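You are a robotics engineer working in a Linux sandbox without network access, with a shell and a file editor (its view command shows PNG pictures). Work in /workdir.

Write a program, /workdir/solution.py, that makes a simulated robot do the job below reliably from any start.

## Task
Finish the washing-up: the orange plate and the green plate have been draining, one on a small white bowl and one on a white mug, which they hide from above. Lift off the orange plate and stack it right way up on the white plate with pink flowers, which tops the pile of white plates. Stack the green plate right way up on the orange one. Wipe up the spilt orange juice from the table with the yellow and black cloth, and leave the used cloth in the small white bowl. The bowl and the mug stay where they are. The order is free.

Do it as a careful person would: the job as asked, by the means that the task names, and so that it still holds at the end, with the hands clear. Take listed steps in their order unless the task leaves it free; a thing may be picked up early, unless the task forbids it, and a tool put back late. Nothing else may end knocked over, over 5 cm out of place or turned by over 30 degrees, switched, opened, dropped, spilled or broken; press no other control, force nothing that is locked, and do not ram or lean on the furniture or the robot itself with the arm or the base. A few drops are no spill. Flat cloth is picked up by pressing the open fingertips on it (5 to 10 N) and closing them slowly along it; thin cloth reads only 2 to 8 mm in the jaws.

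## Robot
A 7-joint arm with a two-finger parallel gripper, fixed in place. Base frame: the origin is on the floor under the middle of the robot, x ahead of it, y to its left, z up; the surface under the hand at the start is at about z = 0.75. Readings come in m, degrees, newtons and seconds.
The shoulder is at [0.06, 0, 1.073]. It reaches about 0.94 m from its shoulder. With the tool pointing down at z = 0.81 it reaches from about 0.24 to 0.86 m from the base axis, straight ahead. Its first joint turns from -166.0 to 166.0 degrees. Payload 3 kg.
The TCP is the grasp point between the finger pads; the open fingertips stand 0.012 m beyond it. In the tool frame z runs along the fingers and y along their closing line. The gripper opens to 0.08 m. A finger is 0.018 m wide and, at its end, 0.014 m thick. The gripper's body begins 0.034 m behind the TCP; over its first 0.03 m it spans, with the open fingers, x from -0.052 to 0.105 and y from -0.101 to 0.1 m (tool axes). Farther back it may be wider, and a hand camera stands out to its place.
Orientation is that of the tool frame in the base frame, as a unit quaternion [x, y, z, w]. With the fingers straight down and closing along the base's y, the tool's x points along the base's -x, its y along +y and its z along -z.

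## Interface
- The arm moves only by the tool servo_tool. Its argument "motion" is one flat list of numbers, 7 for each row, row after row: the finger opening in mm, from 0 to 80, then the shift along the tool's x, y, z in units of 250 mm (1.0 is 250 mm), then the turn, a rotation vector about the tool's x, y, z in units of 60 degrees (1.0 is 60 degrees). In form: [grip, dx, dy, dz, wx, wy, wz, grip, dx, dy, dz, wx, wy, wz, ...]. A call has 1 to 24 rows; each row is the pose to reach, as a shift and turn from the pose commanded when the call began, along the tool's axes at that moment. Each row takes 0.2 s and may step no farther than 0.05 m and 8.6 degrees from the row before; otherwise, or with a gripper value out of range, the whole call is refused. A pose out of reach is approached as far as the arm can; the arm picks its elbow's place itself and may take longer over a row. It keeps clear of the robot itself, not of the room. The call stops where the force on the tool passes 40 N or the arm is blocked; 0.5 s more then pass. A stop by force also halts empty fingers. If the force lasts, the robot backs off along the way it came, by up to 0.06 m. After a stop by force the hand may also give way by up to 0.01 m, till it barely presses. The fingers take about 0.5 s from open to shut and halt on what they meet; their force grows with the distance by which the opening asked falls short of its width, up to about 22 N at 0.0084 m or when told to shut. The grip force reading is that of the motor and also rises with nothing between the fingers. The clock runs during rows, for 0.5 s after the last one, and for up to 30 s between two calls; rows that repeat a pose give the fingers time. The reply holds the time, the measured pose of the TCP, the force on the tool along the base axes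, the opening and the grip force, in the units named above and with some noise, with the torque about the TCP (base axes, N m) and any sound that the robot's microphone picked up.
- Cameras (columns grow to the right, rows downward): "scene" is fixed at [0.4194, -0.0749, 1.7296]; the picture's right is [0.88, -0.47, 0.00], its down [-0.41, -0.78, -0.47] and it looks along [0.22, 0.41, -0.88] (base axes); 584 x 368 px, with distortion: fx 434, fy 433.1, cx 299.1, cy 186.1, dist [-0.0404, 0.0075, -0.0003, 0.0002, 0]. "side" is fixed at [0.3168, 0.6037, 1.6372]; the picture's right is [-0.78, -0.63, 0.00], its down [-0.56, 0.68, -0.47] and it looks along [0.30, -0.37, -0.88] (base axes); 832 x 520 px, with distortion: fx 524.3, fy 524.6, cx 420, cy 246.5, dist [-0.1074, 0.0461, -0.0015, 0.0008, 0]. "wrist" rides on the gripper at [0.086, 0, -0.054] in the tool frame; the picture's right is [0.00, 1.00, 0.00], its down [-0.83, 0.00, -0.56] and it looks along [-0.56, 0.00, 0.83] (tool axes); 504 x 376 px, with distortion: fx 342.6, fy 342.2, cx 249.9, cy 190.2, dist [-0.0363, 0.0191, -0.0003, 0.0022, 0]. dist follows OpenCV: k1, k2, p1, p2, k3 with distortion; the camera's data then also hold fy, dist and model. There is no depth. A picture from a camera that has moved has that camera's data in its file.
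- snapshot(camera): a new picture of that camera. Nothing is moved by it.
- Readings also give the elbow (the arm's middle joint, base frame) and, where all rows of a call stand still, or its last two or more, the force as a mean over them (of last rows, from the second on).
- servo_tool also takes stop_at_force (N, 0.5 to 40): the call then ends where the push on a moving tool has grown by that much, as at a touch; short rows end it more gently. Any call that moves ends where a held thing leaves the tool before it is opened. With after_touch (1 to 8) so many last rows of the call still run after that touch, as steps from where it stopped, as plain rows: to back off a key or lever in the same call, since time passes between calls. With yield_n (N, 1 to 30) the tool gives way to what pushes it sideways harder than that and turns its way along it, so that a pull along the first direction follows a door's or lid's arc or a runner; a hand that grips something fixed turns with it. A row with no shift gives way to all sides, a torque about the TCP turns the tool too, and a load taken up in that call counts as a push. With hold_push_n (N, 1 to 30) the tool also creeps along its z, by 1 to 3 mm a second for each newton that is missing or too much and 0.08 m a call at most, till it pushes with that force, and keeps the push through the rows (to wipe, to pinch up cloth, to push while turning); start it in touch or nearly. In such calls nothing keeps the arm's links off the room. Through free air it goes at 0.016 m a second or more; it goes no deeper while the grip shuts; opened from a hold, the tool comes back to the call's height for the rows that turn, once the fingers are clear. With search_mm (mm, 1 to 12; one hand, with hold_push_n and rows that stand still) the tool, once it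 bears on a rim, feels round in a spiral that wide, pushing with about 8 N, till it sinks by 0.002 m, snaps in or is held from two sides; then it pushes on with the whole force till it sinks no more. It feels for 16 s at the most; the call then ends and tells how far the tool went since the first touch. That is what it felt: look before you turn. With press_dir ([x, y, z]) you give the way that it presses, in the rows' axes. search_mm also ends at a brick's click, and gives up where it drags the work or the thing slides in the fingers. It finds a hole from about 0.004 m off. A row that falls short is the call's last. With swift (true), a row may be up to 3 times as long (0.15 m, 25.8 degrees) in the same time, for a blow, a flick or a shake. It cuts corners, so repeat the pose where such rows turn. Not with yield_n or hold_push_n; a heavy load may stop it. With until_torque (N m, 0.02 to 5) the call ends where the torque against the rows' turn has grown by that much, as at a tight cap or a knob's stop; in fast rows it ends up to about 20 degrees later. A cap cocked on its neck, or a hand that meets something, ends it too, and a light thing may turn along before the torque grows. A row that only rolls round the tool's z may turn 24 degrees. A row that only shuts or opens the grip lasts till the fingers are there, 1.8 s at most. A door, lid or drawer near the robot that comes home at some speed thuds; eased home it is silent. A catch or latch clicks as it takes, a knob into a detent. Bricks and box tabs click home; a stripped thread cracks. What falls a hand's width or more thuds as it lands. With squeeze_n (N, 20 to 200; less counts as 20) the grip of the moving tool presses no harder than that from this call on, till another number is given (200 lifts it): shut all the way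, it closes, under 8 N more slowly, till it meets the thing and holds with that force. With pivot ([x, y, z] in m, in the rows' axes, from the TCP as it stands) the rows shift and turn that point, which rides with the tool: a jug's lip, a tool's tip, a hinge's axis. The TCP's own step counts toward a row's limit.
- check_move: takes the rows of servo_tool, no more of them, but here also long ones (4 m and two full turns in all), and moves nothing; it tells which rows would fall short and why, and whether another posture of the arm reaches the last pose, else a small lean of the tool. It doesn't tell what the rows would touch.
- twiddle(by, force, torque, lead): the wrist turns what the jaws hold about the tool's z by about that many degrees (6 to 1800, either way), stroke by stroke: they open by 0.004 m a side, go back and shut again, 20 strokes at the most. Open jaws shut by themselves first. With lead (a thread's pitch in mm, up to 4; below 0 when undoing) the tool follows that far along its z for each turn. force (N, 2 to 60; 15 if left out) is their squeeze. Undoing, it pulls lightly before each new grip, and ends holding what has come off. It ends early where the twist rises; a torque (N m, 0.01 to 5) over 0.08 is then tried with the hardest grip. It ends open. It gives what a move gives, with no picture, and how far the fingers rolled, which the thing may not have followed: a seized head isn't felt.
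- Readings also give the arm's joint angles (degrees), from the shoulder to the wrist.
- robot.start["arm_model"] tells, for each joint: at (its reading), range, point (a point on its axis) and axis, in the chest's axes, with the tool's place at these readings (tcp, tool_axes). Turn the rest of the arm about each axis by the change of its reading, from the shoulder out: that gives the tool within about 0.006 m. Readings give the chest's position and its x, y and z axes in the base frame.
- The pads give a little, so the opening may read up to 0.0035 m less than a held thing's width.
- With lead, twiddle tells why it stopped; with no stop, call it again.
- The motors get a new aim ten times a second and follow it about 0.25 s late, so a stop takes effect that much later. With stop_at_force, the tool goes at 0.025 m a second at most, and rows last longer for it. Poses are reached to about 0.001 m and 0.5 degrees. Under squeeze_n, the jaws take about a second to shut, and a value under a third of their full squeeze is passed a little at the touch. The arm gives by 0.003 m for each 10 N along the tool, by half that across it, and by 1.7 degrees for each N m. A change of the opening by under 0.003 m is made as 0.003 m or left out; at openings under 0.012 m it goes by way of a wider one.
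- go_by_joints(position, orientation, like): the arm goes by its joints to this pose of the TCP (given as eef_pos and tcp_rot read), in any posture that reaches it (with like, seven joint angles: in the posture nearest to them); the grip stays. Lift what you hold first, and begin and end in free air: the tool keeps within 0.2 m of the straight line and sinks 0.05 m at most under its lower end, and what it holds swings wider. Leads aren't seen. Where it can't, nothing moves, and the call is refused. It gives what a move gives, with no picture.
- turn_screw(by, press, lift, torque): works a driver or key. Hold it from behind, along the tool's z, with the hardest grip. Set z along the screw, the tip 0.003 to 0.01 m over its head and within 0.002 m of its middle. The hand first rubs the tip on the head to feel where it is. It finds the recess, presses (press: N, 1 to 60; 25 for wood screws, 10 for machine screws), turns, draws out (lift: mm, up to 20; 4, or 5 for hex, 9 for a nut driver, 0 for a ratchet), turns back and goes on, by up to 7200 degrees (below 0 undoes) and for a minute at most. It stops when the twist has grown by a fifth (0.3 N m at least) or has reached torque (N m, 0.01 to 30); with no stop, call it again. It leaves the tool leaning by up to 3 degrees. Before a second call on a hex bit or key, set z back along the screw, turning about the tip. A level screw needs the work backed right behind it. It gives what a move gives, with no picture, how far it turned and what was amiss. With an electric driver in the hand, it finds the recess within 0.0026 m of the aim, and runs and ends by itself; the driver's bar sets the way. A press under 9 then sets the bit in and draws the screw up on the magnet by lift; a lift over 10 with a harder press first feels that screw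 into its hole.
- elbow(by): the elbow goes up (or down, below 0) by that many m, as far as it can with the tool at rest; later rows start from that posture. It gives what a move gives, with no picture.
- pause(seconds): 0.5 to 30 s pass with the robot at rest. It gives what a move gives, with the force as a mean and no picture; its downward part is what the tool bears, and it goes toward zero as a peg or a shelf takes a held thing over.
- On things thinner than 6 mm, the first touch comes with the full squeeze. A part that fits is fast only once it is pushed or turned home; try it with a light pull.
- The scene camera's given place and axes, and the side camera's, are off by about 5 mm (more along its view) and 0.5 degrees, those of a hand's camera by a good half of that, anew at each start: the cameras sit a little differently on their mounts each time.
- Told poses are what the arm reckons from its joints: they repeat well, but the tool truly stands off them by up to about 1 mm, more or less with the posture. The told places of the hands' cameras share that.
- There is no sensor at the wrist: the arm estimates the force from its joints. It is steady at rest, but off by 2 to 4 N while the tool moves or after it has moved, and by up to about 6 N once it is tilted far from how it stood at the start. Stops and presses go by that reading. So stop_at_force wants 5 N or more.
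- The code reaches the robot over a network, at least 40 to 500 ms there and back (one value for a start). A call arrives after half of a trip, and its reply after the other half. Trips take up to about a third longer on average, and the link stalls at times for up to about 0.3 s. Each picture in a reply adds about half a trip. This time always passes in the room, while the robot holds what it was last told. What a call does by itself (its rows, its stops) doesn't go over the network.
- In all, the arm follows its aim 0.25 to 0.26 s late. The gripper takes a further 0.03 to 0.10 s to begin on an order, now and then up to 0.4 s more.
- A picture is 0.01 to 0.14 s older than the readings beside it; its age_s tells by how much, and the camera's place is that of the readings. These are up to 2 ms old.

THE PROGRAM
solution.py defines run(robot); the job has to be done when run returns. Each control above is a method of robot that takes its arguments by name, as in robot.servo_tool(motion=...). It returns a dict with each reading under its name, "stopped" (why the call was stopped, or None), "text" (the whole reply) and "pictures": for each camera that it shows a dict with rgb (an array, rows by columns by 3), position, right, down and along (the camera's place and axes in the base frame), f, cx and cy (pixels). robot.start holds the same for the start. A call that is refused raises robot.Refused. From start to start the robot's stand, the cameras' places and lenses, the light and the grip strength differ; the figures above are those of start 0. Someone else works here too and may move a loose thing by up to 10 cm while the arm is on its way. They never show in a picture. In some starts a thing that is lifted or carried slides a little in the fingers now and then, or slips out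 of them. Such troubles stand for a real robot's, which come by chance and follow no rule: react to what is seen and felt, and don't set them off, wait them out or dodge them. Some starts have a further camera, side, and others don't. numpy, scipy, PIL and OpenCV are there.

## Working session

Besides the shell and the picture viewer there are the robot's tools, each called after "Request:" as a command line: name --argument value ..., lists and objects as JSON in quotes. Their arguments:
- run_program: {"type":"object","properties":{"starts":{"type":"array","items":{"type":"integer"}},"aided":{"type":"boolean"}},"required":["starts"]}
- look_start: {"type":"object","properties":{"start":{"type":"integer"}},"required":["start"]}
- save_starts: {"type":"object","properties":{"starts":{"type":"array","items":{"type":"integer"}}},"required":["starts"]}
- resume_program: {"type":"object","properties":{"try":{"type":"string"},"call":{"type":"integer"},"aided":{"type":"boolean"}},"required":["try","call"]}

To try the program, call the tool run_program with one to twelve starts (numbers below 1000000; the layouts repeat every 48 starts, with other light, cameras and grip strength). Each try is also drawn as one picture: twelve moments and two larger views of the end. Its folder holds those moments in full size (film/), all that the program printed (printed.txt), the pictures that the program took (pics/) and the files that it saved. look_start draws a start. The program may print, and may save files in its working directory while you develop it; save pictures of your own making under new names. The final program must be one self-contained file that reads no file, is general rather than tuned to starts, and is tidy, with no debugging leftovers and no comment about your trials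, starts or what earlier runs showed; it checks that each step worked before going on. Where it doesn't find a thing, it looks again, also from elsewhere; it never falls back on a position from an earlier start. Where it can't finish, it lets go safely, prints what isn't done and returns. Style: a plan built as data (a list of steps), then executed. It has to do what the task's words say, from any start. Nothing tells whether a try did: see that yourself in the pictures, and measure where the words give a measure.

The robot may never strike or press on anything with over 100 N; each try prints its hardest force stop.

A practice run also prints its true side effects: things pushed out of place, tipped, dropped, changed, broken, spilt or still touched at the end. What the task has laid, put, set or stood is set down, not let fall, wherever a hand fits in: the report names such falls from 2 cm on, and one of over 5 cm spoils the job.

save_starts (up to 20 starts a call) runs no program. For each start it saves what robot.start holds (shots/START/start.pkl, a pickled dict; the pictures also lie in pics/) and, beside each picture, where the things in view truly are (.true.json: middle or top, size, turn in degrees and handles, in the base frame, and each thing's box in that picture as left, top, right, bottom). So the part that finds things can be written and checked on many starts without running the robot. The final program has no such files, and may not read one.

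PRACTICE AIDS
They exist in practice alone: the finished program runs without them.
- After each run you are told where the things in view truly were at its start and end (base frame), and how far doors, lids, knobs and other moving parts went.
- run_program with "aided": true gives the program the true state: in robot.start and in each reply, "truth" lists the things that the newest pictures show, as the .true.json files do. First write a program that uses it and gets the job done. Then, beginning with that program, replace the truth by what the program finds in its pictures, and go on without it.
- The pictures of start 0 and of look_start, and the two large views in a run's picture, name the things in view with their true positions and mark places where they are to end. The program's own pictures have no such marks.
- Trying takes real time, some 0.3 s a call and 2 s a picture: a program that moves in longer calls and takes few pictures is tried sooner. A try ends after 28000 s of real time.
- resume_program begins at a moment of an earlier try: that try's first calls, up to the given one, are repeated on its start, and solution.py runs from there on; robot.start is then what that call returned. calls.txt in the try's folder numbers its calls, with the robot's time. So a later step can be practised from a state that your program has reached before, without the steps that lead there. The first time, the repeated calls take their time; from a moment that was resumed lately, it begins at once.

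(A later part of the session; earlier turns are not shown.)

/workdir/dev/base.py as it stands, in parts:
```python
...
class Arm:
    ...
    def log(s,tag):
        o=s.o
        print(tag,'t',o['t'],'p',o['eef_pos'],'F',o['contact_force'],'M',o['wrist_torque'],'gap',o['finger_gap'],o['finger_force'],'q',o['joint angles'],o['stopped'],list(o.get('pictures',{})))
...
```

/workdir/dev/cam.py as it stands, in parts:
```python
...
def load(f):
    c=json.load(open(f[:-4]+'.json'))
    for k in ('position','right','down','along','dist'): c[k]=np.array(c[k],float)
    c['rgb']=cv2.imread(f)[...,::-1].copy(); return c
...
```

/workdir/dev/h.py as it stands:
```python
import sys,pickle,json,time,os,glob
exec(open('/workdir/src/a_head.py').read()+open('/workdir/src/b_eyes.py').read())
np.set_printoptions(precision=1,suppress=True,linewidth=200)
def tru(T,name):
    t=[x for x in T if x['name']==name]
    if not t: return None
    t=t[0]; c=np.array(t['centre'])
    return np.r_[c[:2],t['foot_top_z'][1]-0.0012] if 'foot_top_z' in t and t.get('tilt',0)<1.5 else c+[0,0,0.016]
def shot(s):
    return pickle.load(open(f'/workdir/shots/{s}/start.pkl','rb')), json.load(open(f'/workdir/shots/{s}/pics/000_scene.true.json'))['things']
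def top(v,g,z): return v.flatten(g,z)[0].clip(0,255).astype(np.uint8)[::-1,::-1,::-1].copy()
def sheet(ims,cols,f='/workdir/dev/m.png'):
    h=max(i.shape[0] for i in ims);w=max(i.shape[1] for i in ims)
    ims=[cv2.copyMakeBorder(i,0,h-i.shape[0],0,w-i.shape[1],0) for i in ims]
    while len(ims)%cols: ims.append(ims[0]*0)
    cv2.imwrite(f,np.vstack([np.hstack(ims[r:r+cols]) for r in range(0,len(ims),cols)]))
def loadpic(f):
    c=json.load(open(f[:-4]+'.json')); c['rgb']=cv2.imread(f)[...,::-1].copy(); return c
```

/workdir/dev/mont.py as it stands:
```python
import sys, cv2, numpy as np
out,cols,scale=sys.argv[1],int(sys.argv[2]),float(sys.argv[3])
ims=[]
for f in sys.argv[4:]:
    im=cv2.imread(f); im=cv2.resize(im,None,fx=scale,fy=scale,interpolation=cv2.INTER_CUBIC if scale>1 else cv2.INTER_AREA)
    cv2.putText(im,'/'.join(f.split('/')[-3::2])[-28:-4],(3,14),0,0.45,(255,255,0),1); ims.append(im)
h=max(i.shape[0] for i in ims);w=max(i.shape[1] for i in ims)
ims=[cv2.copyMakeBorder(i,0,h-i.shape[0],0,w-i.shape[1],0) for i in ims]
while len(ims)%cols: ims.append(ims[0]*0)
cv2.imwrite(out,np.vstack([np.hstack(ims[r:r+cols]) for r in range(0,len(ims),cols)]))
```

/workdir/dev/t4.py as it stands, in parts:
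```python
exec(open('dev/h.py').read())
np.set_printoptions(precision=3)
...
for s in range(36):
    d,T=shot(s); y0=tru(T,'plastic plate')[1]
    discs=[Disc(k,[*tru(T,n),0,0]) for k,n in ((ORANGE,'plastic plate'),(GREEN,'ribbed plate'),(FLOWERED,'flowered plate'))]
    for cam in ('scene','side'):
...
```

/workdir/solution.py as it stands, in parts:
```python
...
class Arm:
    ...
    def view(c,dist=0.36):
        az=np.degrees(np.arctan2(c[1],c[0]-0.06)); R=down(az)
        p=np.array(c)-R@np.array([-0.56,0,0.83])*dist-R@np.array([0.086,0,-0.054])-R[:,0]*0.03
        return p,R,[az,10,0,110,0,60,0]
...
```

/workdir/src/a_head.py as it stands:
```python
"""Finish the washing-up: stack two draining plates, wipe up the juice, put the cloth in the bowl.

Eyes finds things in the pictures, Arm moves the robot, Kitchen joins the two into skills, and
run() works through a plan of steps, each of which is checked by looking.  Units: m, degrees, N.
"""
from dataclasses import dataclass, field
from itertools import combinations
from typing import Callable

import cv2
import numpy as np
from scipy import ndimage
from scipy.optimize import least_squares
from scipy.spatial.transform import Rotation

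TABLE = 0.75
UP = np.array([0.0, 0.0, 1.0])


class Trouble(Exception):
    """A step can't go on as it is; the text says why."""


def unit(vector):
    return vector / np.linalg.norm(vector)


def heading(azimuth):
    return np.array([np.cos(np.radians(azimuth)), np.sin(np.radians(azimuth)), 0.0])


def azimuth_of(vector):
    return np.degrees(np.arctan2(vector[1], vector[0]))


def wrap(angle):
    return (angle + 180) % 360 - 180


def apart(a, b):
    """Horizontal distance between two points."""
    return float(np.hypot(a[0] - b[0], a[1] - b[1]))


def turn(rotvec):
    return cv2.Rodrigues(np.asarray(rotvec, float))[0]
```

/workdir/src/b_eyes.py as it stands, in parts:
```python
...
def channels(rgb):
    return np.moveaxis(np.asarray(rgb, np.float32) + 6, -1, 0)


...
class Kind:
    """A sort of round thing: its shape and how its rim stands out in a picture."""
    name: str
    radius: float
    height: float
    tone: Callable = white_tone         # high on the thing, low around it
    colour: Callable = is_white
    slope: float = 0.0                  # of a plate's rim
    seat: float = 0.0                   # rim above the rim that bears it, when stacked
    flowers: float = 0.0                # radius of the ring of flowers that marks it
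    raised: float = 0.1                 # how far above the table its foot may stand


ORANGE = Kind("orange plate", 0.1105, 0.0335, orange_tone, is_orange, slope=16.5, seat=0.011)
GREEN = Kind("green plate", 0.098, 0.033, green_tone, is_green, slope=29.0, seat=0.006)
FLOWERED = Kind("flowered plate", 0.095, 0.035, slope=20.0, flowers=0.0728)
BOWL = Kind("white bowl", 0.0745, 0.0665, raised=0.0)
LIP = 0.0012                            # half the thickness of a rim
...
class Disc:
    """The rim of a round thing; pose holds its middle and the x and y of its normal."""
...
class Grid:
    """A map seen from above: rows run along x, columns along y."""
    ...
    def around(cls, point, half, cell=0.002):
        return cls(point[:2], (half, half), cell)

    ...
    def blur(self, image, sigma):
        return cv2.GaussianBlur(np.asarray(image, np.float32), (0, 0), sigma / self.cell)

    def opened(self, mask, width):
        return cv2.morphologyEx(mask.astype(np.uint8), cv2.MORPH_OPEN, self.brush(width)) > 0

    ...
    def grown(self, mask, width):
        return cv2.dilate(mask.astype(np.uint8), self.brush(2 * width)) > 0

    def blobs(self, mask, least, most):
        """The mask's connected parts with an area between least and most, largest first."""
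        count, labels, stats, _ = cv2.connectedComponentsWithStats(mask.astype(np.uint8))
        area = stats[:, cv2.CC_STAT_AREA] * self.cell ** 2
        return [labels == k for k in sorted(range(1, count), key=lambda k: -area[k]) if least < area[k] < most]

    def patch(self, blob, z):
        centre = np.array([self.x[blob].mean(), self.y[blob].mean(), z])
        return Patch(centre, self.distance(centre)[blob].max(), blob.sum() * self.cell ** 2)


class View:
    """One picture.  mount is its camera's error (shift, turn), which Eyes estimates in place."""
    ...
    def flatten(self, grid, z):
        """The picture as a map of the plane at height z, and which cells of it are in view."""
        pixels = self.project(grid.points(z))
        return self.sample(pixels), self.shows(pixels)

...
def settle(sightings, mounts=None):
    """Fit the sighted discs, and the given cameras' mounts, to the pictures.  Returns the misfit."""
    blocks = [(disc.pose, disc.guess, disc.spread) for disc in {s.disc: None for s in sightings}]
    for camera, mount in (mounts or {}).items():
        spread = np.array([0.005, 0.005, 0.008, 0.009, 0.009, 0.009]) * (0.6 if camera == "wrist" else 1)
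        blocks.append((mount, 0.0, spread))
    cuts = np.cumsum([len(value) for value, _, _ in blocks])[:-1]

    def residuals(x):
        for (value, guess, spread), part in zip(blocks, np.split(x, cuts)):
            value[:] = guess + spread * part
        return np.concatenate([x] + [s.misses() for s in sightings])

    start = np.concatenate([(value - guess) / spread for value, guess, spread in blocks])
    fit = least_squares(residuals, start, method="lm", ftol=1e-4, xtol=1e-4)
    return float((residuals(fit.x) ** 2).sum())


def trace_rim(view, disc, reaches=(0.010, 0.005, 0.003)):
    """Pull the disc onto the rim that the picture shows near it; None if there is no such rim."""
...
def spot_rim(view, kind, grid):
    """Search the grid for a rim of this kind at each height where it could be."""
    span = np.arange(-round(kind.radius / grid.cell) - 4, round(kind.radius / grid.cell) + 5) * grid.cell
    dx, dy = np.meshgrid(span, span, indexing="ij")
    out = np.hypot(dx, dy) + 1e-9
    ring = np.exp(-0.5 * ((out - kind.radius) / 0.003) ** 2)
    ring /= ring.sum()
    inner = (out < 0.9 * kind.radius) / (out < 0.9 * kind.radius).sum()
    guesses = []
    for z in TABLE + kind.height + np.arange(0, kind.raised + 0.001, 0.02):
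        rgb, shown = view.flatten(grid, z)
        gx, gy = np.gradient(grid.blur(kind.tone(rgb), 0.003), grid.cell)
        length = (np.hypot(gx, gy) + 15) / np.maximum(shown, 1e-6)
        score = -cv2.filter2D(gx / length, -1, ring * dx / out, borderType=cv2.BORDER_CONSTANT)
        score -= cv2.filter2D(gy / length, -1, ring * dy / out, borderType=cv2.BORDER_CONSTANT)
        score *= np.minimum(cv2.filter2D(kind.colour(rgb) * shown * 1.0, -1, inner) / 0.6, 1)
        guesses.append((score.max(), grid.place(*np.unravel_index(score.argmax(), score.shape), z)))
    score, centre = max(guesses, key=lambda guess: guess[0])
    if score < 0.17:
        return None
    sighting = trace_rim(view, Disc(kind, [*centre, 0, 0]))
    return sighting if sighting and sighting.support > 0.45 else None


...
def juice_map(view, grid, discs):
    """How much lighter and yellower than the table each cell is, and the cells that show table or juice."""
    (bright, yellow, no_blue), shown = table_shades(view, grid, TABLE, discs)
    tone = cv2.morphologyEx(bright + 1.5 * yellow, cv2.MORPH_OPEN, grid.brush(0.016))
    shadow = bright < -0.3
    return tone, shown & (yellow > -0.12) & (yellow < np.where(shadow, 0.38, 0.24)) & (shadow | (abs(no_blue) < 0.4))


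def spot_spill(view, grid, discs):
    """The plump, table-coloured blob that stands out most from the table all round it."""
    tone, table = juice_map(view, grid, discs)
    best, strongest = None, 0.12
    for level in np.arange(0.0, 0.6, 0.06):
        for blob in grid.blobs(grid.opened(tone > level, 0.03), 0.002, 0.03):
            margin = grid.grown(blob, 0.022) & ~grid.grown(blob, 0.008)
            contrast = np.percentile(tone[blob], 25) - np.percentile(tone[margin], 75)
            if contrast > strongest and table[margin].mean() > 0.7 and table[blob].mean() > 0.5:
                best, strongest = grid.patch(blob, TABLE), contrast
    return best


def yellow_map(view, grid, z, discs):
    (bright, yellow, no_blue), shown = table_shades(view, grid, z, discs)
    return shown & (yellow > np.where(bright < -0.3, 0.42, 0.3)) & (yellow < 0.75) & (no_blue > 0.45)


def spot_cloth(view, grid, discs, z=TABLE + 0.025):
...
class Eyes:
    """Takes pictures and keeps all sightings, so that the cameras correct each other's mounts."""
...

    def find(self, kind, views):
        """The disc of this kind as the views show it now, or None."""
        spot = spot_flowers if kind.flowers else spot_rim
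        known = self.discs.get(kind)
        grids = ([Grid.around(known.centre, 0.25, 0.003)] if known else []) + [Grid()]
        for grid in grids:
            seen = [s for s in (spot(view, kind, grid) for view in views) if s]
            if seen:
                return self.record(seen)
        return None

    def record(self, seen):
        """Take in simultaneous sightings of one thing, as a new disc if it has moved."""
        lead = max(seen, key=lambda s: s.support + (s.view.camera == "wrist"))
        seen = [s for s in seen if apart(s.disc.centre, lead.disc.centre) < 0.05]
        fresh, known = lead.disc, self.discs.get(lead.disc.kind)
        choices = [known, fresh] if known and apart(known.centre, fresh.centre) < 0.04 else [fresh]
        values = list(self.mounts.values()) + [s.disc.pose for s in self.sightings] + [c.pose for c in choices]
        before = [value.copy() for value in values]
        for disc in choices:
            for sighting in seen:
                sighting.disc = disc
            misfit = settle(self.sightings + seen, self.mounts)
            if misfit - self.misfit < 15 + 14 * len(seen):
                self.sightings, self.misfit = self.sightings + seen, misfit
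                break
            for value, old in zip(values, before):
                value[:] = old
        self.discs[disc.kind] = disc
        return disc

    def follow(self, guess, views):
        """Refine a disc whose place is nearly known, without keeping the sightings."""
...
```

```bash
cd /workdir; python - <<'E'
s=open('src/b_eyes.py').read()
a=s.index("def spot_spill"); b=s.index("def yellow_map")
s=s[:a]+'''def spot_spill(view, grid, discs):
    """The largest smooth, table-coloured blob that stands out from the table all round it."""
    tone, table = juice_map(view, grid, discs)
    light = np.log(channels(view.flatten(grid, TABLE)[0])[1])
    rough = abs(light - grid.blur(light, 0.004))
    found = []
    for level in np.arange(0.0, 0.6, 0.06):
        for blob in grid.blobs(grid.opened(tone > level, 0.03), 0.002, 0.03):
            margin = grid.grown(blob, 0.022) & ~grid.grown(blob, 0.008)
            contrast = np.percentile(tone[blob], 25) - np.percentile(tone[margin], 75)
            on_table = table[margin].mean() > 0.7 and table[blob].mean() > 0.33
            if contrast > 0.14 and on_table and np.median(rough[blob]) < 0.035:
                found.append((min(contrast, 0.3) * blob.sum(), grid.patch(blob, TABLE)))
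    return max(found, key=lambda pair: pair[0])[1] if found else None


'''+s[b:]
open('src/b_eyes.py','w').write(s)
E
cat > dev/t5.py <<'E'
exec(open('dev/h.py').read())
class Fake:
    def __init__(s,d): s.start={'pictures':d[0]['pics']}
def things(t): return t['things'] if isinstance(t,dict) else t
N={ORANGE:'plastic plate',GREEN:'ribbed plate',FLOWERED:'flowered plate',BOWL:'cereal bowl'}
for run in ('007_start13','007_start14'):
    D=pickle.load(open(f'runs/{run}/data.pkl','rb')); e=Eyes(Fake(D)); print(run)
    for d in D:
        views=[View(c,p,e.mounts[c]) for c,p in d['pics'].items()]; T=things(d['truth']); tag=d['tag']
        ks={'start':[ORANGE,GREEN,FLOWERED],'cloth':[],'pile':[FLOWERED],'bowl':[BOWL]}.get(tag)
        if ks is None: ks=[ORANGE if 'plastic' in tag else GREEN]
        t0=time.time()
        if tag=='cloth':
            for v in views:
                print(' ',v.camera,spot_spill(v,Grid(),e.discs.values()),spot_cloth(v,Grid(),e.discs.values()))
        for k in ks:
            t=[x for x in T if x['name']==N[k]]
            if tag.startswith('held'):
                c=tru(T,N[k]); n=d['R']@np.array([0,np.cos(np.radians(18)),-np.sin(np.radians(18))])
                r=e.follow(Disc(k,[*(c+[.005,-.005,.003]),0.1,-0.07],np.array([.015,.015,.015,.1,.1])),views)
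            else: r=e.find(k,views)
            if r is None: print(' ',tag,k.name,'none'); continue
            mid=r.centre-r.normal*(k.height/2-0.0006)
            print(' ',tag,k.name,'err',t and (mid-t[0]['centre'])*1000,'tilt %.1f'%r.tilt,t and t[0].get('tilt'),'misfit %.0f'%e.misfit,len(e.sightings),'%.1fs'%(time.time()-t0))
    print({c:m*1000 for c,m in e.mounts.items()})
E
python dev/t5.py
```

```text
007_start13
  start orange plate err [-0.2 -0.7 -2.3] tilt 0.3 0 misfit 4 3 1.0s
  start green plate err [-0.6 -1.1 -3.7] tilt 0.2 0 misfit 8 5 1.9s
  start flowered plate err [-0.7  0.2  0.2] tilt 0.3 1 misfit 9 7 2.3s
  scene Patch(centre=array([0.5, 0.4, 0.8]), radius=np.float64(0.05428999210862726), area=np.float64(0.006822)) Patch(centre=array([0.7, 0.4, 0.8]), radius=np.float64(0.07905974066991733), area=np.float64(0.009396))
  wrist Patch(centre=array([0.5, 0.4, 0.8]), radius=np.float64(0.05797016978936416), area=np.float64(0.008001)) Patch(centre=array([0.7, 0.4, 0.8]), radius=np.float64(0.09498280019665349), area=np.float64(0.01179))
  side Patch(centre=array([0.5, 0.4, 0.8]), radius=np.float64(0.062258854997054844), area=np.float64(0.008514)) Patch(centre=array([0.7, 0.4, 0.8]), radius=np.float64(0.09058333282232789), area=np.float64(0.010197))
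  pile flowered plate err [-0.6 -1.6 -0.3] tilt 0.7 1 misfit 12 10 0.3s
  view plastic plate orange plate err [ 0.8 -1.1 -2.1] tilt 0.2 0 misfit 13 12 0.4s
  over plastic plate orange plate err [ 1.2 -1.  -1.8] tilt 0.3 0 misfit 14 13 0.4s
  pre plastic plate orange plate err [-36.2 -60.   -7.1] tilt 2.6 0 misfit 16 14 0.3s
  held plastic plate orange plate err [ 0.7 -1.1 -0.8] tilt 7.9 7 misfit 16 14 0.1s
  stacked plastic plate orange plate err [ 1.2 -1.4 -2.6] tilt 3.6 3 misfit 24 17 1.5s
  view ribbed plate green plate err [ 1.2 -0.7 -2.1] tilt 0.1 0 misfit 26 19 0.7s
  over ribbed plate green plate err [ 1.  -0.6 -1.5] tilt 0.3 0 misfit 28 20 0.5s
  pre ribbed plate green plate err [ 1.  -0.6 -1.5] tilt 0.3 0 misfit 29 21 0.6s
  held ribbed plate green plate err [ 1.  -0.4 -0.8] tilt 8.9 8 misfit 29 21 0.1s
  stacked ribbed plate green plate err [ 1.6 -0.3 -2.1] tilt 0.7 1 misfit 37 24 1.8s
  bowl white bowl err [ 0.3 -0.7  1.3] tilt 0.7 0 misfit 52 26 1.4s
{'scene': array([-1.5, -1.8, -1.6, -4.1, -0.4, -2. ]), 'wrist': array([-0.6,  1.3,  0.5, -1.5,  3.9, -0.3]), 'side': array([-0.4, -3.8, -0.8,  1. ,  4.2,  4.9])}
007_start14
  start orange plate err [2.7 2.  3.5] tilt 0.3 0 misfit 5 2 0.8s
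  start green plate err [2.4 3.2 3.6] tilt 0.6 0 misfit 9 4 1.7s
  start flowered plate err [2.3 0.6 2.8] tilt 0.5 1 misfit 10 6 2.0s
  scene None Patch(centre=array([0.7, 0.5, 0.8]), radius=np.float64(0.08576762088968858), area=np.float64(0.009675))
  wrist Patch(centre=array([0.5, 0.5, 0.8]), radius=np.float64(0.05386127260834413), area=np.float64(0.006993)) Patch(centre=array([0.7, 0.4, 0.8]), radius=np.float64(0.09700914407662538), area=np.float64(0.011871))
  side Patch(centre=array([0.5, 0.5, 0.8]), radius=np.float64(0.06381335323438672), area=np.float64(0.008415)) Patch(centre=array([0.7, 0.4, 0.8]), radius=np.float64(0.0883400675755292), area=np.float64(0.008415))
  pile flowered plate err [-2.4 -2.1 -0.6] tilt 0.6 1 misfit 11 8 0.5s
  view plastic plate orange plate err [-1.9 -1.7  0.4] tilt 0.2 0 misfit 15 10 0.5s
  over plastic plate orange plate err [-1.9 -0.6 -0.5] tilt 0.2 0 misfit 16 11 0.5s
  pre plastic plate orange plate err [-1.9 -0.6 -0.4] tilt 0.2 0 misfit 16 12 0.4s
  held plastic plate orange plate err [-1.7  0.2  1.4] tilt 7.9 7 misfit 16 12 0.1s
  stacked plastic plate orange plate err [-1.9 -0.  -1.4] tilt 3.7 3 misfit 22 14 1.5s
  view ribbed plate green plate err [-2.1  0.4  1.7] tilt 0.3 0 misfit 27 16 0.6s
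  over ribbed plate green plate err [-2.   0.2  1.8] tilt 0.2 0 misfit 29 17 0.5s
  pre ribbed plate green plate err [-2.   0.2  1.9] tilt 0.2 0 misfit 30 18 0.5s
  held ribbed plate green plate err [-3.1  2.5  3.2] tilt 9.1 8 misfit 30 18 0.1s
  stacked ribbed plate green plate err [-2.2  1.4  0.8] tilt 1.4 2 misfit 39 21 1.7s
  bowl white bowl err [-2.4  1.2  4.2] tilt 1.1 0 misfit 53 23 1.2s
{'scene': array([ 3.2, -1.1,  5.1,  1.2,  6.3, -8. ]), 'wrist': array([ 3. ,  2.3, -1.6, -4.8,  3. , -0. ]), 'side': array([-0.1,  1.9, -1.2,  4.2, -1.1, -0.5])}
```

```bash
cd /workdir; ls runs/005_start1/pics/*.png | tail -32 | xargs -n1 basename | tr '\n' ' '; echo; tail -42 runs/005_start1/calls.txt | cut -c1-70 | tr '\n' ';'; python dev/mont.py dev/m.png 5 0.62 $(ls runs/005_start1/pics/*wrist.png | tail -10)
```

```text
065_wrist.png 069_scene.png 070_side.png 071_wrist.png 079_wrist.png 081_scene.png 082_side.png 083_wrist.png 086_side.png 089_scene.png 090_side.png 091_wrist.png 094_wrist.png 097_wrist.png 099_scene.png 100_side.png 101_wrist.png 103_scene.png 104_side.png 105_wrist.png 108_scene.png 109_side.png 110_wrist.png 115_scene.png 116_side.png 117_wrist.png 119_wrist.png 
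60 61.0 s snapshot;61 66.9 s servo_tool;62 68.8 s servo_tool;63 70.2 s servo_tool;64 71.8 s servo_tool;65 73.2 s servo_tool;66 73.3 s snapshot;67 75.8 s servo_tool;68 75.8 s snapshot;69 76.0 s snapshot;70 76.1 s snapshot;71 78.1 s servo_tool;72 80.1 s servo_tool;73 80.2 s snapshot;74 82.9 s servo_tool;75 83.0 s snapshot;76 83.1 s snapshot;77 83.2 s snapshot;78 88.7 s servo_tool;79 88.8 s snapshot;80 94.2 s servo_tool;81 94.3 s snapshot;82 97.0 s servo_tool;83 97.0 s snapshot;84 97.1 s snapshot;85 97.3 s snapshot;86 101.1 s servo_tool;87 101.2 s snapshot;88 101.3 s snapshot;89 101.4 s snapshot;90 109.7 s servo_tool;91 109.7 s snapshot;92 109.8 s snapshot;93 110.0 s snapshot;94 111.6 s servo_tool;95 114.2 s servo_tool;96 115.6 s servo_tool;97 115.7 s snapshot;98 115.8 s snapshot;99 115.9 s snapshot;100 118.5 s servo_tool;101 118.6 s snapshot;
```

View /workdir/dev/m.png

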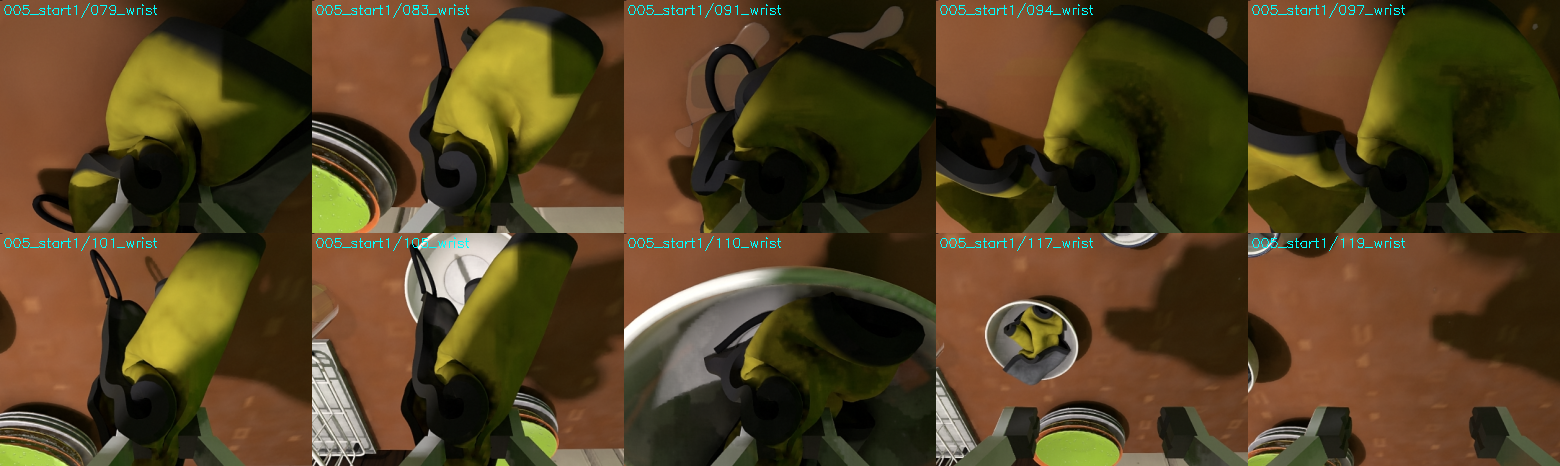

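```bash
cd /workdir; python - <<'E'
import pickle
S=pickle.load(open('shots/0/start.pkl','rb')); print(S.keys()); print(S['arm_model']['range'], S['chest axes'])
import numpy as np
for s in range(0,36,3):
    S=pickle.load(open(f'shots/{s}/start.pkl','rb')); print(s,S['eef_pos'],S['tcp_rot'],S['joint angles'],S['chest position'])
E
python - <<'E'
import re
s=open('/workdir/src/b_eyes.py').read()
a=s.index("    def find(self, kind, views):"); b=s.index("    def record(self, seen):")
s=s[:a]+'''    def find(self, kind, views):
        """The disc of this kind as the views show it now, or None."""
        spot = spot_flowers if kind.flowers else spot_rim
        known = self.discs.get(kind)
        seen = []
        if known and not kind.flowers:
            seen = [trace_rim(view, Disc(kind, known.pose)) for view in views]
            seen = [s for s in seen if s and s.support > 0.6]
        for grid in ([Grid.around(known.centre, 0.25, 0.003)] if known else []) + [Grid()]:
            seen = seen or [s for s in (spot(view, kind, grid) for view in views) if s]
        return self.record(seen) if seen else None

'''+s[b:]
s=s.replace("return sighting if sighting and sighting.support > 0.45 else None","return sighting if sighting and sighting.support > kind.support else None")
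s=s.replace('''    raised: float = 0.1                 # how far above the table its foot may stand
''','''    raised: float = 0.1                 # how far above the table its foot may stand
    support: float = 0.5                # share of its rim that has to show
    drift: float = 0.0                  # how far it slides on from the fingers as they let go
''')
s=s.replace("slope=16.5, seat=0.011)","slope=16.5, seat=0.010, drift=-0.003)").replace("slope=29.0, seat=0.006)","slope=29.0, seat=0.007, drift=0.005)").replace("0.0745, 0.0665, raised=0.0)","0.0745, 0.0665, raised=0.0, support=0.65)")
open('/workdir/src/b_eyes.py','w').write(s)
E
```

```text
dict_keys(['stopped', 'text', 't', 'eef_pos', 'tcp_rot', 'contact_force', 'wrist_torque', 'finger_gap', 'finger_force', 'joint angles', 'elbow', 'chest position', 'chest axes', 'pictures', 'arm_model'])
[[-164.0, 164.0], [-99.0, 99.0], [-164.0, 164.0], [6.0, 174.0], [-164.0, 164.0], [-33.0, 179.0], [-209.0, 119.0]] [[1.0, -0.0002, 0.0], [0.0002, 1.0, 0.0], [0.0, 0.0, 1.0]]
0 [0.387, -0.111, 0.9938] [0.0, 1.0, 0.0, 0.0] [-17.7, -30.3, -1.1, 160.8, -0.7, 49.5, -18.1] [0.0002, -0.0001, 1.0731]
3 [0.3931, -0.1484, 0.9933] [0.0, 1.0, 0.001, 0.0] [-11.2, -26.9, -13.4, 157.6, -7.9, 49.0, -18.0] [-0.0, -0.0001, 1.0729]
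6 [0.2246, 0.3333, 1.0567] [-0.001, 1.0, 0.001, 0.0] [62.6, -30.6, 1.0, 150.9, 0.6, 59.5, 63.1] [0.0001, -0.0002, 1.0731]
9 [0.4023, 0.2705, 1.0783] [-0.001, 1.0, -0.001, 0.0] [36.1, -19.5, 2.1, 138.3, 0.7, 61.1, 37.6] [-0.0001, 0.0001, 1.0729]
12 [0.4663, -0.1343, 1.0024] [0.0, 1.0, 0.0, 0.0] [4.3, -16.5, -22.6, 146.3, -8.3, 49.3, -12.0] [0.0, 0.0001, 1.0729]
15 [0.2787, 0.364, 1.003] [0.0, 1.0, -0.001, -0.001] [58.5, -15.8, 0.5, 146.8, 0.3, 49.2, 58.8] [0.0001, -0.0, 1.0731]
18 [0.4682, -0.1667, 1.025] [0.0, 1.0, 0.0, 0.001] [9.5, -17.6, -31.0, 142.3, -11.1, 53.4, -13.6] [0.0, -0.0, 1.073]
21 [0.3454, 0.4405, 1.066] [0.0, 1.0, 0.0, 0.0] [56.9, -3.5, 0.2, 123.5, 0.0, 60.0, 57.0] [-0.0002, -0.0002, 1.0729]
24 [0.3858, 0.1356, 1.0364] [0.0, 1.0, 0.0, 0.0] [21.6, -32.9, 0.9, 155.9, 0.6, 57.0, 22.1] [-0.0, -0.0003, 1.0728]
27 [0.3687, -0.1276, 1.0236] [0.0, 1.0, -0.001, 0.002] [-21.6, -36.0, -0.8, 160.1, -0.6, 55.7, -22.0] [-0.0, 0.0001, 1.073]
30 [0.395, 0.1671, 1.0823] [0.0, 1.0, 0.0, 0.0] [24.3, -31.5, 2.1, 147.8, 1.2, 63.7, 25.5] [-0.0, -0.0001, 1.0732]
33 [0.4384, 0.2071, 1.0084] [-0.001, 1.0, 0.0, 0.0] [28.5, -15.2, 0.2, 145.3, 0.1, 49.9, 28.6] [-0.0001, 0.0, 1.073]
```

```bash
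cd /workdir; cat > src/c_arm.py <<'E'

# -------------------------------------------------------------------------------------- moving

@dataclass(frozen=True)
class Pose:
    """A place of the tool; the columns of axes are the tool's x, y and z."""
    position: np.ndarray
    axes: np.ndarray

    def at(self, local):
        return self.position + np.asarray(local) @ self.axes.T

    def local(self, point):
        return (point - self.position) @ self.axes

    def moved(self, shift):
        return Pose(self.position + shift, self.axes)

    def back(self, distance):
        return self.moved(-distance * self.axes[:, 2])

    def raised_to(self, z):
        return self.moved(UP * max(z - self.position[2], 0.0))

    def turn_to(self, other):
        return Rotation.from_matrix(self.axes.T @ other.axes).as_rotvec()

    def towards(self, other, share):
        return Pose(self.position + share * (other.position - self.position),
                    self.axes @ turn(share * self.turn_to(other)))

    def gap_to(self, other):
        """Distance and angle to another pose."""
        return np.linalg.norm(other.position - self.position), np.degrees(np.linalg.norm(self.turn_to(other)))


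def edge_on(ahead, pitch, normal=UP):
    """Tool axes with the fingers pitched down from ahead, one above the other."""
    cos, sin = np.cos(np.radians(pitch)), np.sin(np.radians(pitch))
    y, z = ahead * sin + normal * cos, ahead * cos - normal * sin
    return np.column_stack([np.cross(y, z), y, z])


def overhead(point, lean=0.0, twist=0.0):
    """Tool axes for working at a point from above, with the fingers leaning away from the robot."""
    return edge_on(heading(azimuth_of(point)), 90 - lean) @ turn(UP * np.radians(twist - 90))


def placed(axes, local, point):
    """The pose with these axes that puts a point of the tool frame on a point of the room."""
    return Pose(point - axes @ local, axes)


HAND = np.array([(x, y, z) for x in (-0.035, 0.035) for y in (-0.101, -0.05, 0.05, 0.101) for z in (-0.034, -0.09)]
                + [(0.105, y, z) for y in (-0.045, 0.045) for z in (-0.034, -0.09)]
                + [(x, y, -0.17) for x in (-0.045, 0.045) for y in (-0.045, 0.045)])


def clearance(points, obstacles):
    """The least distance from the points to the table and to upright cylinders (top middle, radius)."""
    gaps = [points[:, 2] - TABLE]
    for top, radius in obstacles:
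        gaps.append(np.maximum(np.linalg.norm(points[:, :2] - top[:2], axis=1) - radius, points[:, 2] - top[2]))
    return float(np.min(gaps))


class Arm:
    """Moves the tool and keeps the newest readings."""

    def __init__(self, robot):
        self.robot, self.reading = robot, robot.start
        self.model = {key: np.array(robot.start["arm_model"][key], float)
                      for key in ("at", "range", "point", "axis", "tcp", "tool_axes")}
        self.opening = OPEN

    @property
    def pose(self):
        return Pose(np.array(self.reading["eef_pos"]), Rotation.from_quat(self.reading["tcp_rot"]).as_matrix())

    @property
    def holding(self):
        return self.opening == 0 and self.reading["finger_gap"] > 0.0012

    def chain(self, joints):
        """The tool's pose at these joint angles, and its Jacobian."""
        spin, shift = np.array(self.reading["chest axes"]).T, np.array(self.reading["chest position"])
        points, axes = [], []
        for point, axis, angle in zip(self.model["point"], self.model["axis"], joints - self.model["at"]):
            points.append(spin @ point + shift)
            axes.append(spin @ axis)
            spin = spin @ turn(axis * np.radians(angle))
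            shift = points[-1] - spin @ point
        tool = Pose(spin @ self.model["tcp"] + shift, spin @ self.model["tool_axes"].T)
        return tool, np.hstack([np.cross(axes, tool.position - points), 0.3 * np.array(axes)]).T

    def posture(self, pose):
        """Joint angles that reach the pose with the elbow up and room to spare, or None."""
        low, high = self.model["range"].T + np.array([[8.0], [-8.0]])
        low[3] = 40
        bearing = azimuth_of(pose.position)
        easy = np.array([bearing, 20, 0, 110, 0, 60, wrap(bearing - azimuth_of(-pose.axes[:, 0]) + 60) - 60])
        joints = easy.copy()
        for count in range(70):
            tool, jacobian = self.chain(joints)
            error = np.r_[pose.position - tool.position, 0.3 * tool.axes @ tool.turn_to(pose)]
            inverse = jacobian.T @ np.linalg.inv(jacobian @ jacobian.T + 1e-3 * np.eye(6))
            drift = np.radians(easy - joints) * [0, 0, 0.3, 0, 0.03, 0, 0] * (count < 40)
            change = np.degrees(drift + inverse @ (error - jacobian @ drift))
            joints = np.clip(joints + change / max(1, abs(change).max() / 15), low, high)
        return joints if np.linalg.norm(error) < 0.002 else None

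    def first_reachable(self, poses):
        for pose in poses:
            if self.posture(pose) is not None:
                return pose
        raise Trouble("the place is out of the arm's reach")

    def send(self, way, openings, **options):
        here = self.pose
        rows = [[opening * 1000, *(here.local(pose.position) / 0.25), *(np.degrees(here.turn_to(pose)) / 60)]
                for pose, opening in zip(way, openings)]
        self.opening = openings[-1]
        self.reading = self.robot.servo_tool(motion=np.ravel(rows).tolist(), **options)
        return not self.reading["stopped"]

    def glide(self, *poses, opening=None, step=0.04, swing=7.0, **options):
        """Go straight through the poses.  False if a touch, a slip or the arm's reach ends it early."""
        way = [self.pose]
        for pose in poses:
            last = way[-1]
            count = int(max(last.gap_to(pose) / np.array([step, swing]))) + 1
            way += [last.towards(pose, k / count) for k in range(1, count + 1)]
        opening = self.opening if opening is None else opening
        parts = (way[k:k + 24] for k in range(1, len(way), 24))
        return all(self.send(part, [opening] * len(part), **options) for part in parts)

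    def move(self, *poses, **options):
        """Like glide, for moves that have to arrive."""
        if not self.glide(*poses, **options):
            distance, angle = self.pose.gap_to(poses[-1])
            if distance > 0.006 or angle > 3:
                raise Trouble(f"a move ended early: {self.reading['stopped']}")

    def grip(self, opening, rows=3, gradual=False, **options):
        openings = np.linspace(self.opening if gradual else opening, opening, rows + 1)[1:]
        self.send([self.pose] * rows, openings, **options)

    def rise(self):
        if self.pose.position[2] < FREE_AIR - 0.01:
            here = self.pose.raised_to(FREE_AIR)
            self.glide(here) or self.glide(here.moved(-0.08 * heading(azimuth_of(here.position))))

    def travel(self, pose):
        """Go through free air to a pose, in a good posture."""
        self.rise()
        above = pose.raised_to(FREE_AIR)
        middle = heading(azimuth_of(pose.position)) * 0.5 + UP * (FREE_AIR + 0.08)
        if not self.swing(above):
            self.swing(Pose(middle, above.axes)) or self.swing(Pose(middle, overhead(middle)))
            self.move(above)
        if above.gap_to(pose)[0] > 0:
            self.move(pose)

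    def swing(self, pose):
        joints = self.posture(pose)
        if joints is None:
            return False
        try:
            self.reading = self.robot.go_by_joints(
                position=pose.position.tolist(), like=joints.tolist(),
                orientation=Rotation.from_matrix(pose.axes).as_quat().tolist())
        except self.robot.Refused:
            return False
        return self.pose.gap_to(pose)[0] < 0.01

E
python - <<'E'
s=open('/workdir/src/a_head.py').read()
s=s.replace("UP = np.array","FREE_AIR = 1.0                          # at this height the hand clears everything on the table\nOPEN = 0.08\nUP = np.array")
open('/workdir/src/a_head.py','w').write(s)
E
cat > dev/t6.py <<'E'
exec(open('dev/h.py').read()); exec(open('src/c_arm.py').read())
np.set_printoptions(precision=0)
class F: start=shot(0)[0]
a=Arm(F); t0=time.time(); n=0
print(a.chain(np.array(F.start['joint angles']))[0].gap_to(a.pose))
for y0 in (.11,.21):
  for name,c,r,z,pitch,azs in (('orange',(0.58,y0),0.1,0.83,29,(-130,-110,-100,-90,-70,-30,20,50)),('green',(0.39,y0+.14),0.088,0.857,30,(-150,-130,-110,-80,-50,-20)),('pile',(0.886,y0+.05),0.1,0.85,24,(-60,-50,-40,-35,-20,0,30)),('pile70',(0.886,y0+.05),0.11,0.86,70,(-60,-50,-35,-20,0))):
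    print(y0,name,end=': ')
    for az in azs:
        p=Pose(np.r_[c,z]-r*heading(az),edge_on(heading(az),pitch)); q=a.posture(p); q2=a.posture(p.back(0.1).raised_to(1.0)); n+=2
        print(az,q if q is None else str(q.astype(int).tolist()).replace(' ',''),'-' if q2 is None else '+',end=' | ')
    print()
for r in (0.3,0.45,0.6,0.75,0.8,0.85,0.9,0.95):
    print(r,[[int(a.posture(Pose(heading(25)*r+UP*z,overhead(heading(25),l))) is not None) for l in (0,10,20,30,40)] for z in (0.77,1.0,1.08)])
print((time.time()-t0)/n)
E
python dev/t6.py
```

```text
(np.float64(0.0002882046085063046), np.float64(0.1027019290857253))
0.11 orange: -130 None - | -110 [33,58,-2,70,-32,103,-120] - | -100 [36,51,-2,83,-37,94,-121] + | -90 [38,45,-2,94,-43,87,-121] + | -70 [41,34,-2,115,-57,73,-120] + | -30 [35,17,-1,145,-105,54,-107] + | 20 None - | 50 [-10,16,1,147,111,53,-73] + | 
0.11 green: -150 [34,48,0,82,3,109,-86] - | -130 [42,47,0,83,-6,108,-96] - | -110 [51,43,0,91,-16,103,-104] + | -80 [62,33,-1,110,-32,89,-112] + | -50 [69,20,-1,133,-51,74,-113] + | -20 [70,7,0,154,-80,61,-109] + | 
0.11 pile: -60 None - | -50 [31,63,-6,64,-71,64,-148] + | -40 [30,54,-6,79,-83,53,-142] + | -35 [28,51,-5,84,-90,49,-139] + | -20 [22,45,-4,93,-113,37,-128] + | 0 None - | 30 None + | 
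0.11 pile70: -60 [23,68,-1,41,-19,68,-180] - | -50 [22,57,-2,62,-21,55,-186] + | -35 [20,48,-2,79,-22,41,-200] + | -20 None - | 0 [13,40,-1,98,-9,21,110] + | 
0.21 orange: -130 None - | -110 None - | -100 [43,65,-2,56,-32,108,-124] - | -90 [45,56,-2,73,-37,97,-124] - | -70 [49,43,-2,99,-50,81,-124] + | -30 [47,23,-1,135,-91,57,-114] + | 20 None - | 50 [5,16,0,147,128,50,-76] + | 
0.21 green: -150 [39,62,0,55,9,120,-79] - | -130 [48,65,0,49,-1,124,-92] - | -110 [56,60,0,60,-13,117,-104] - | -80 [67,46,-1,86,-28,100,-115] + | -50 [74,31,-1,114,-46,80,-118] + | -20 [76,17,-1,138,-72,64,-116] + | 
0.21 pile: -60 None - | -50 None - | -40 [37,65,-6,60,-72,60,-151] + | -35 [36,60,-6,69,-78,54,-147] + | -20 [31,51,-5,84,-100,41,-137] + | 0 None - | 30 None - | 
0.21 pile70: -60 None - | -50 None - | -35 [27,57,-2,62,-20,51,-196] + | -20 None - | 0 [32,45,-13,89,3,26,111] - | 
0.3 [[0, 0, 0, 0, 0], [0, 0, 0, 0, 0], [1, 0, 0, 0, 0]]
0.45 [[1, 1, 0, 0, 0], [1, 1, 1, 0, 0], [1, 1, 1, 1, 0]]
0.6 [[1, 1, 1, 1, 0], [1, 1, 1, 1, 0], [1, 1, 1, 1, 1]]
0.75 [[1, 1, 1, 1, 1], [1, 1, 1, 1, 1], [1, 1, 1, 1, 1]]
0.8 [[1, 1, 1, 1, 1], [1, 1, 1, 1, 1], [1, 1, 1, 1, 1]]
0.85 [[1, 1, 1, 1, 1], [0, 1, 1, 1, 1], [0, 1, 1, 1, 1]]
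0.9 [[0, 0, 1, 1, 1], [0, 0, 1, 1, 1], [0, 0, 1, 1, 1]]
0.95 [[0, 0, 0, 0, 0], [0, 0, 0, 0, 1], [0, 0, 0, 0, 1]]
0.035690793624291055
```

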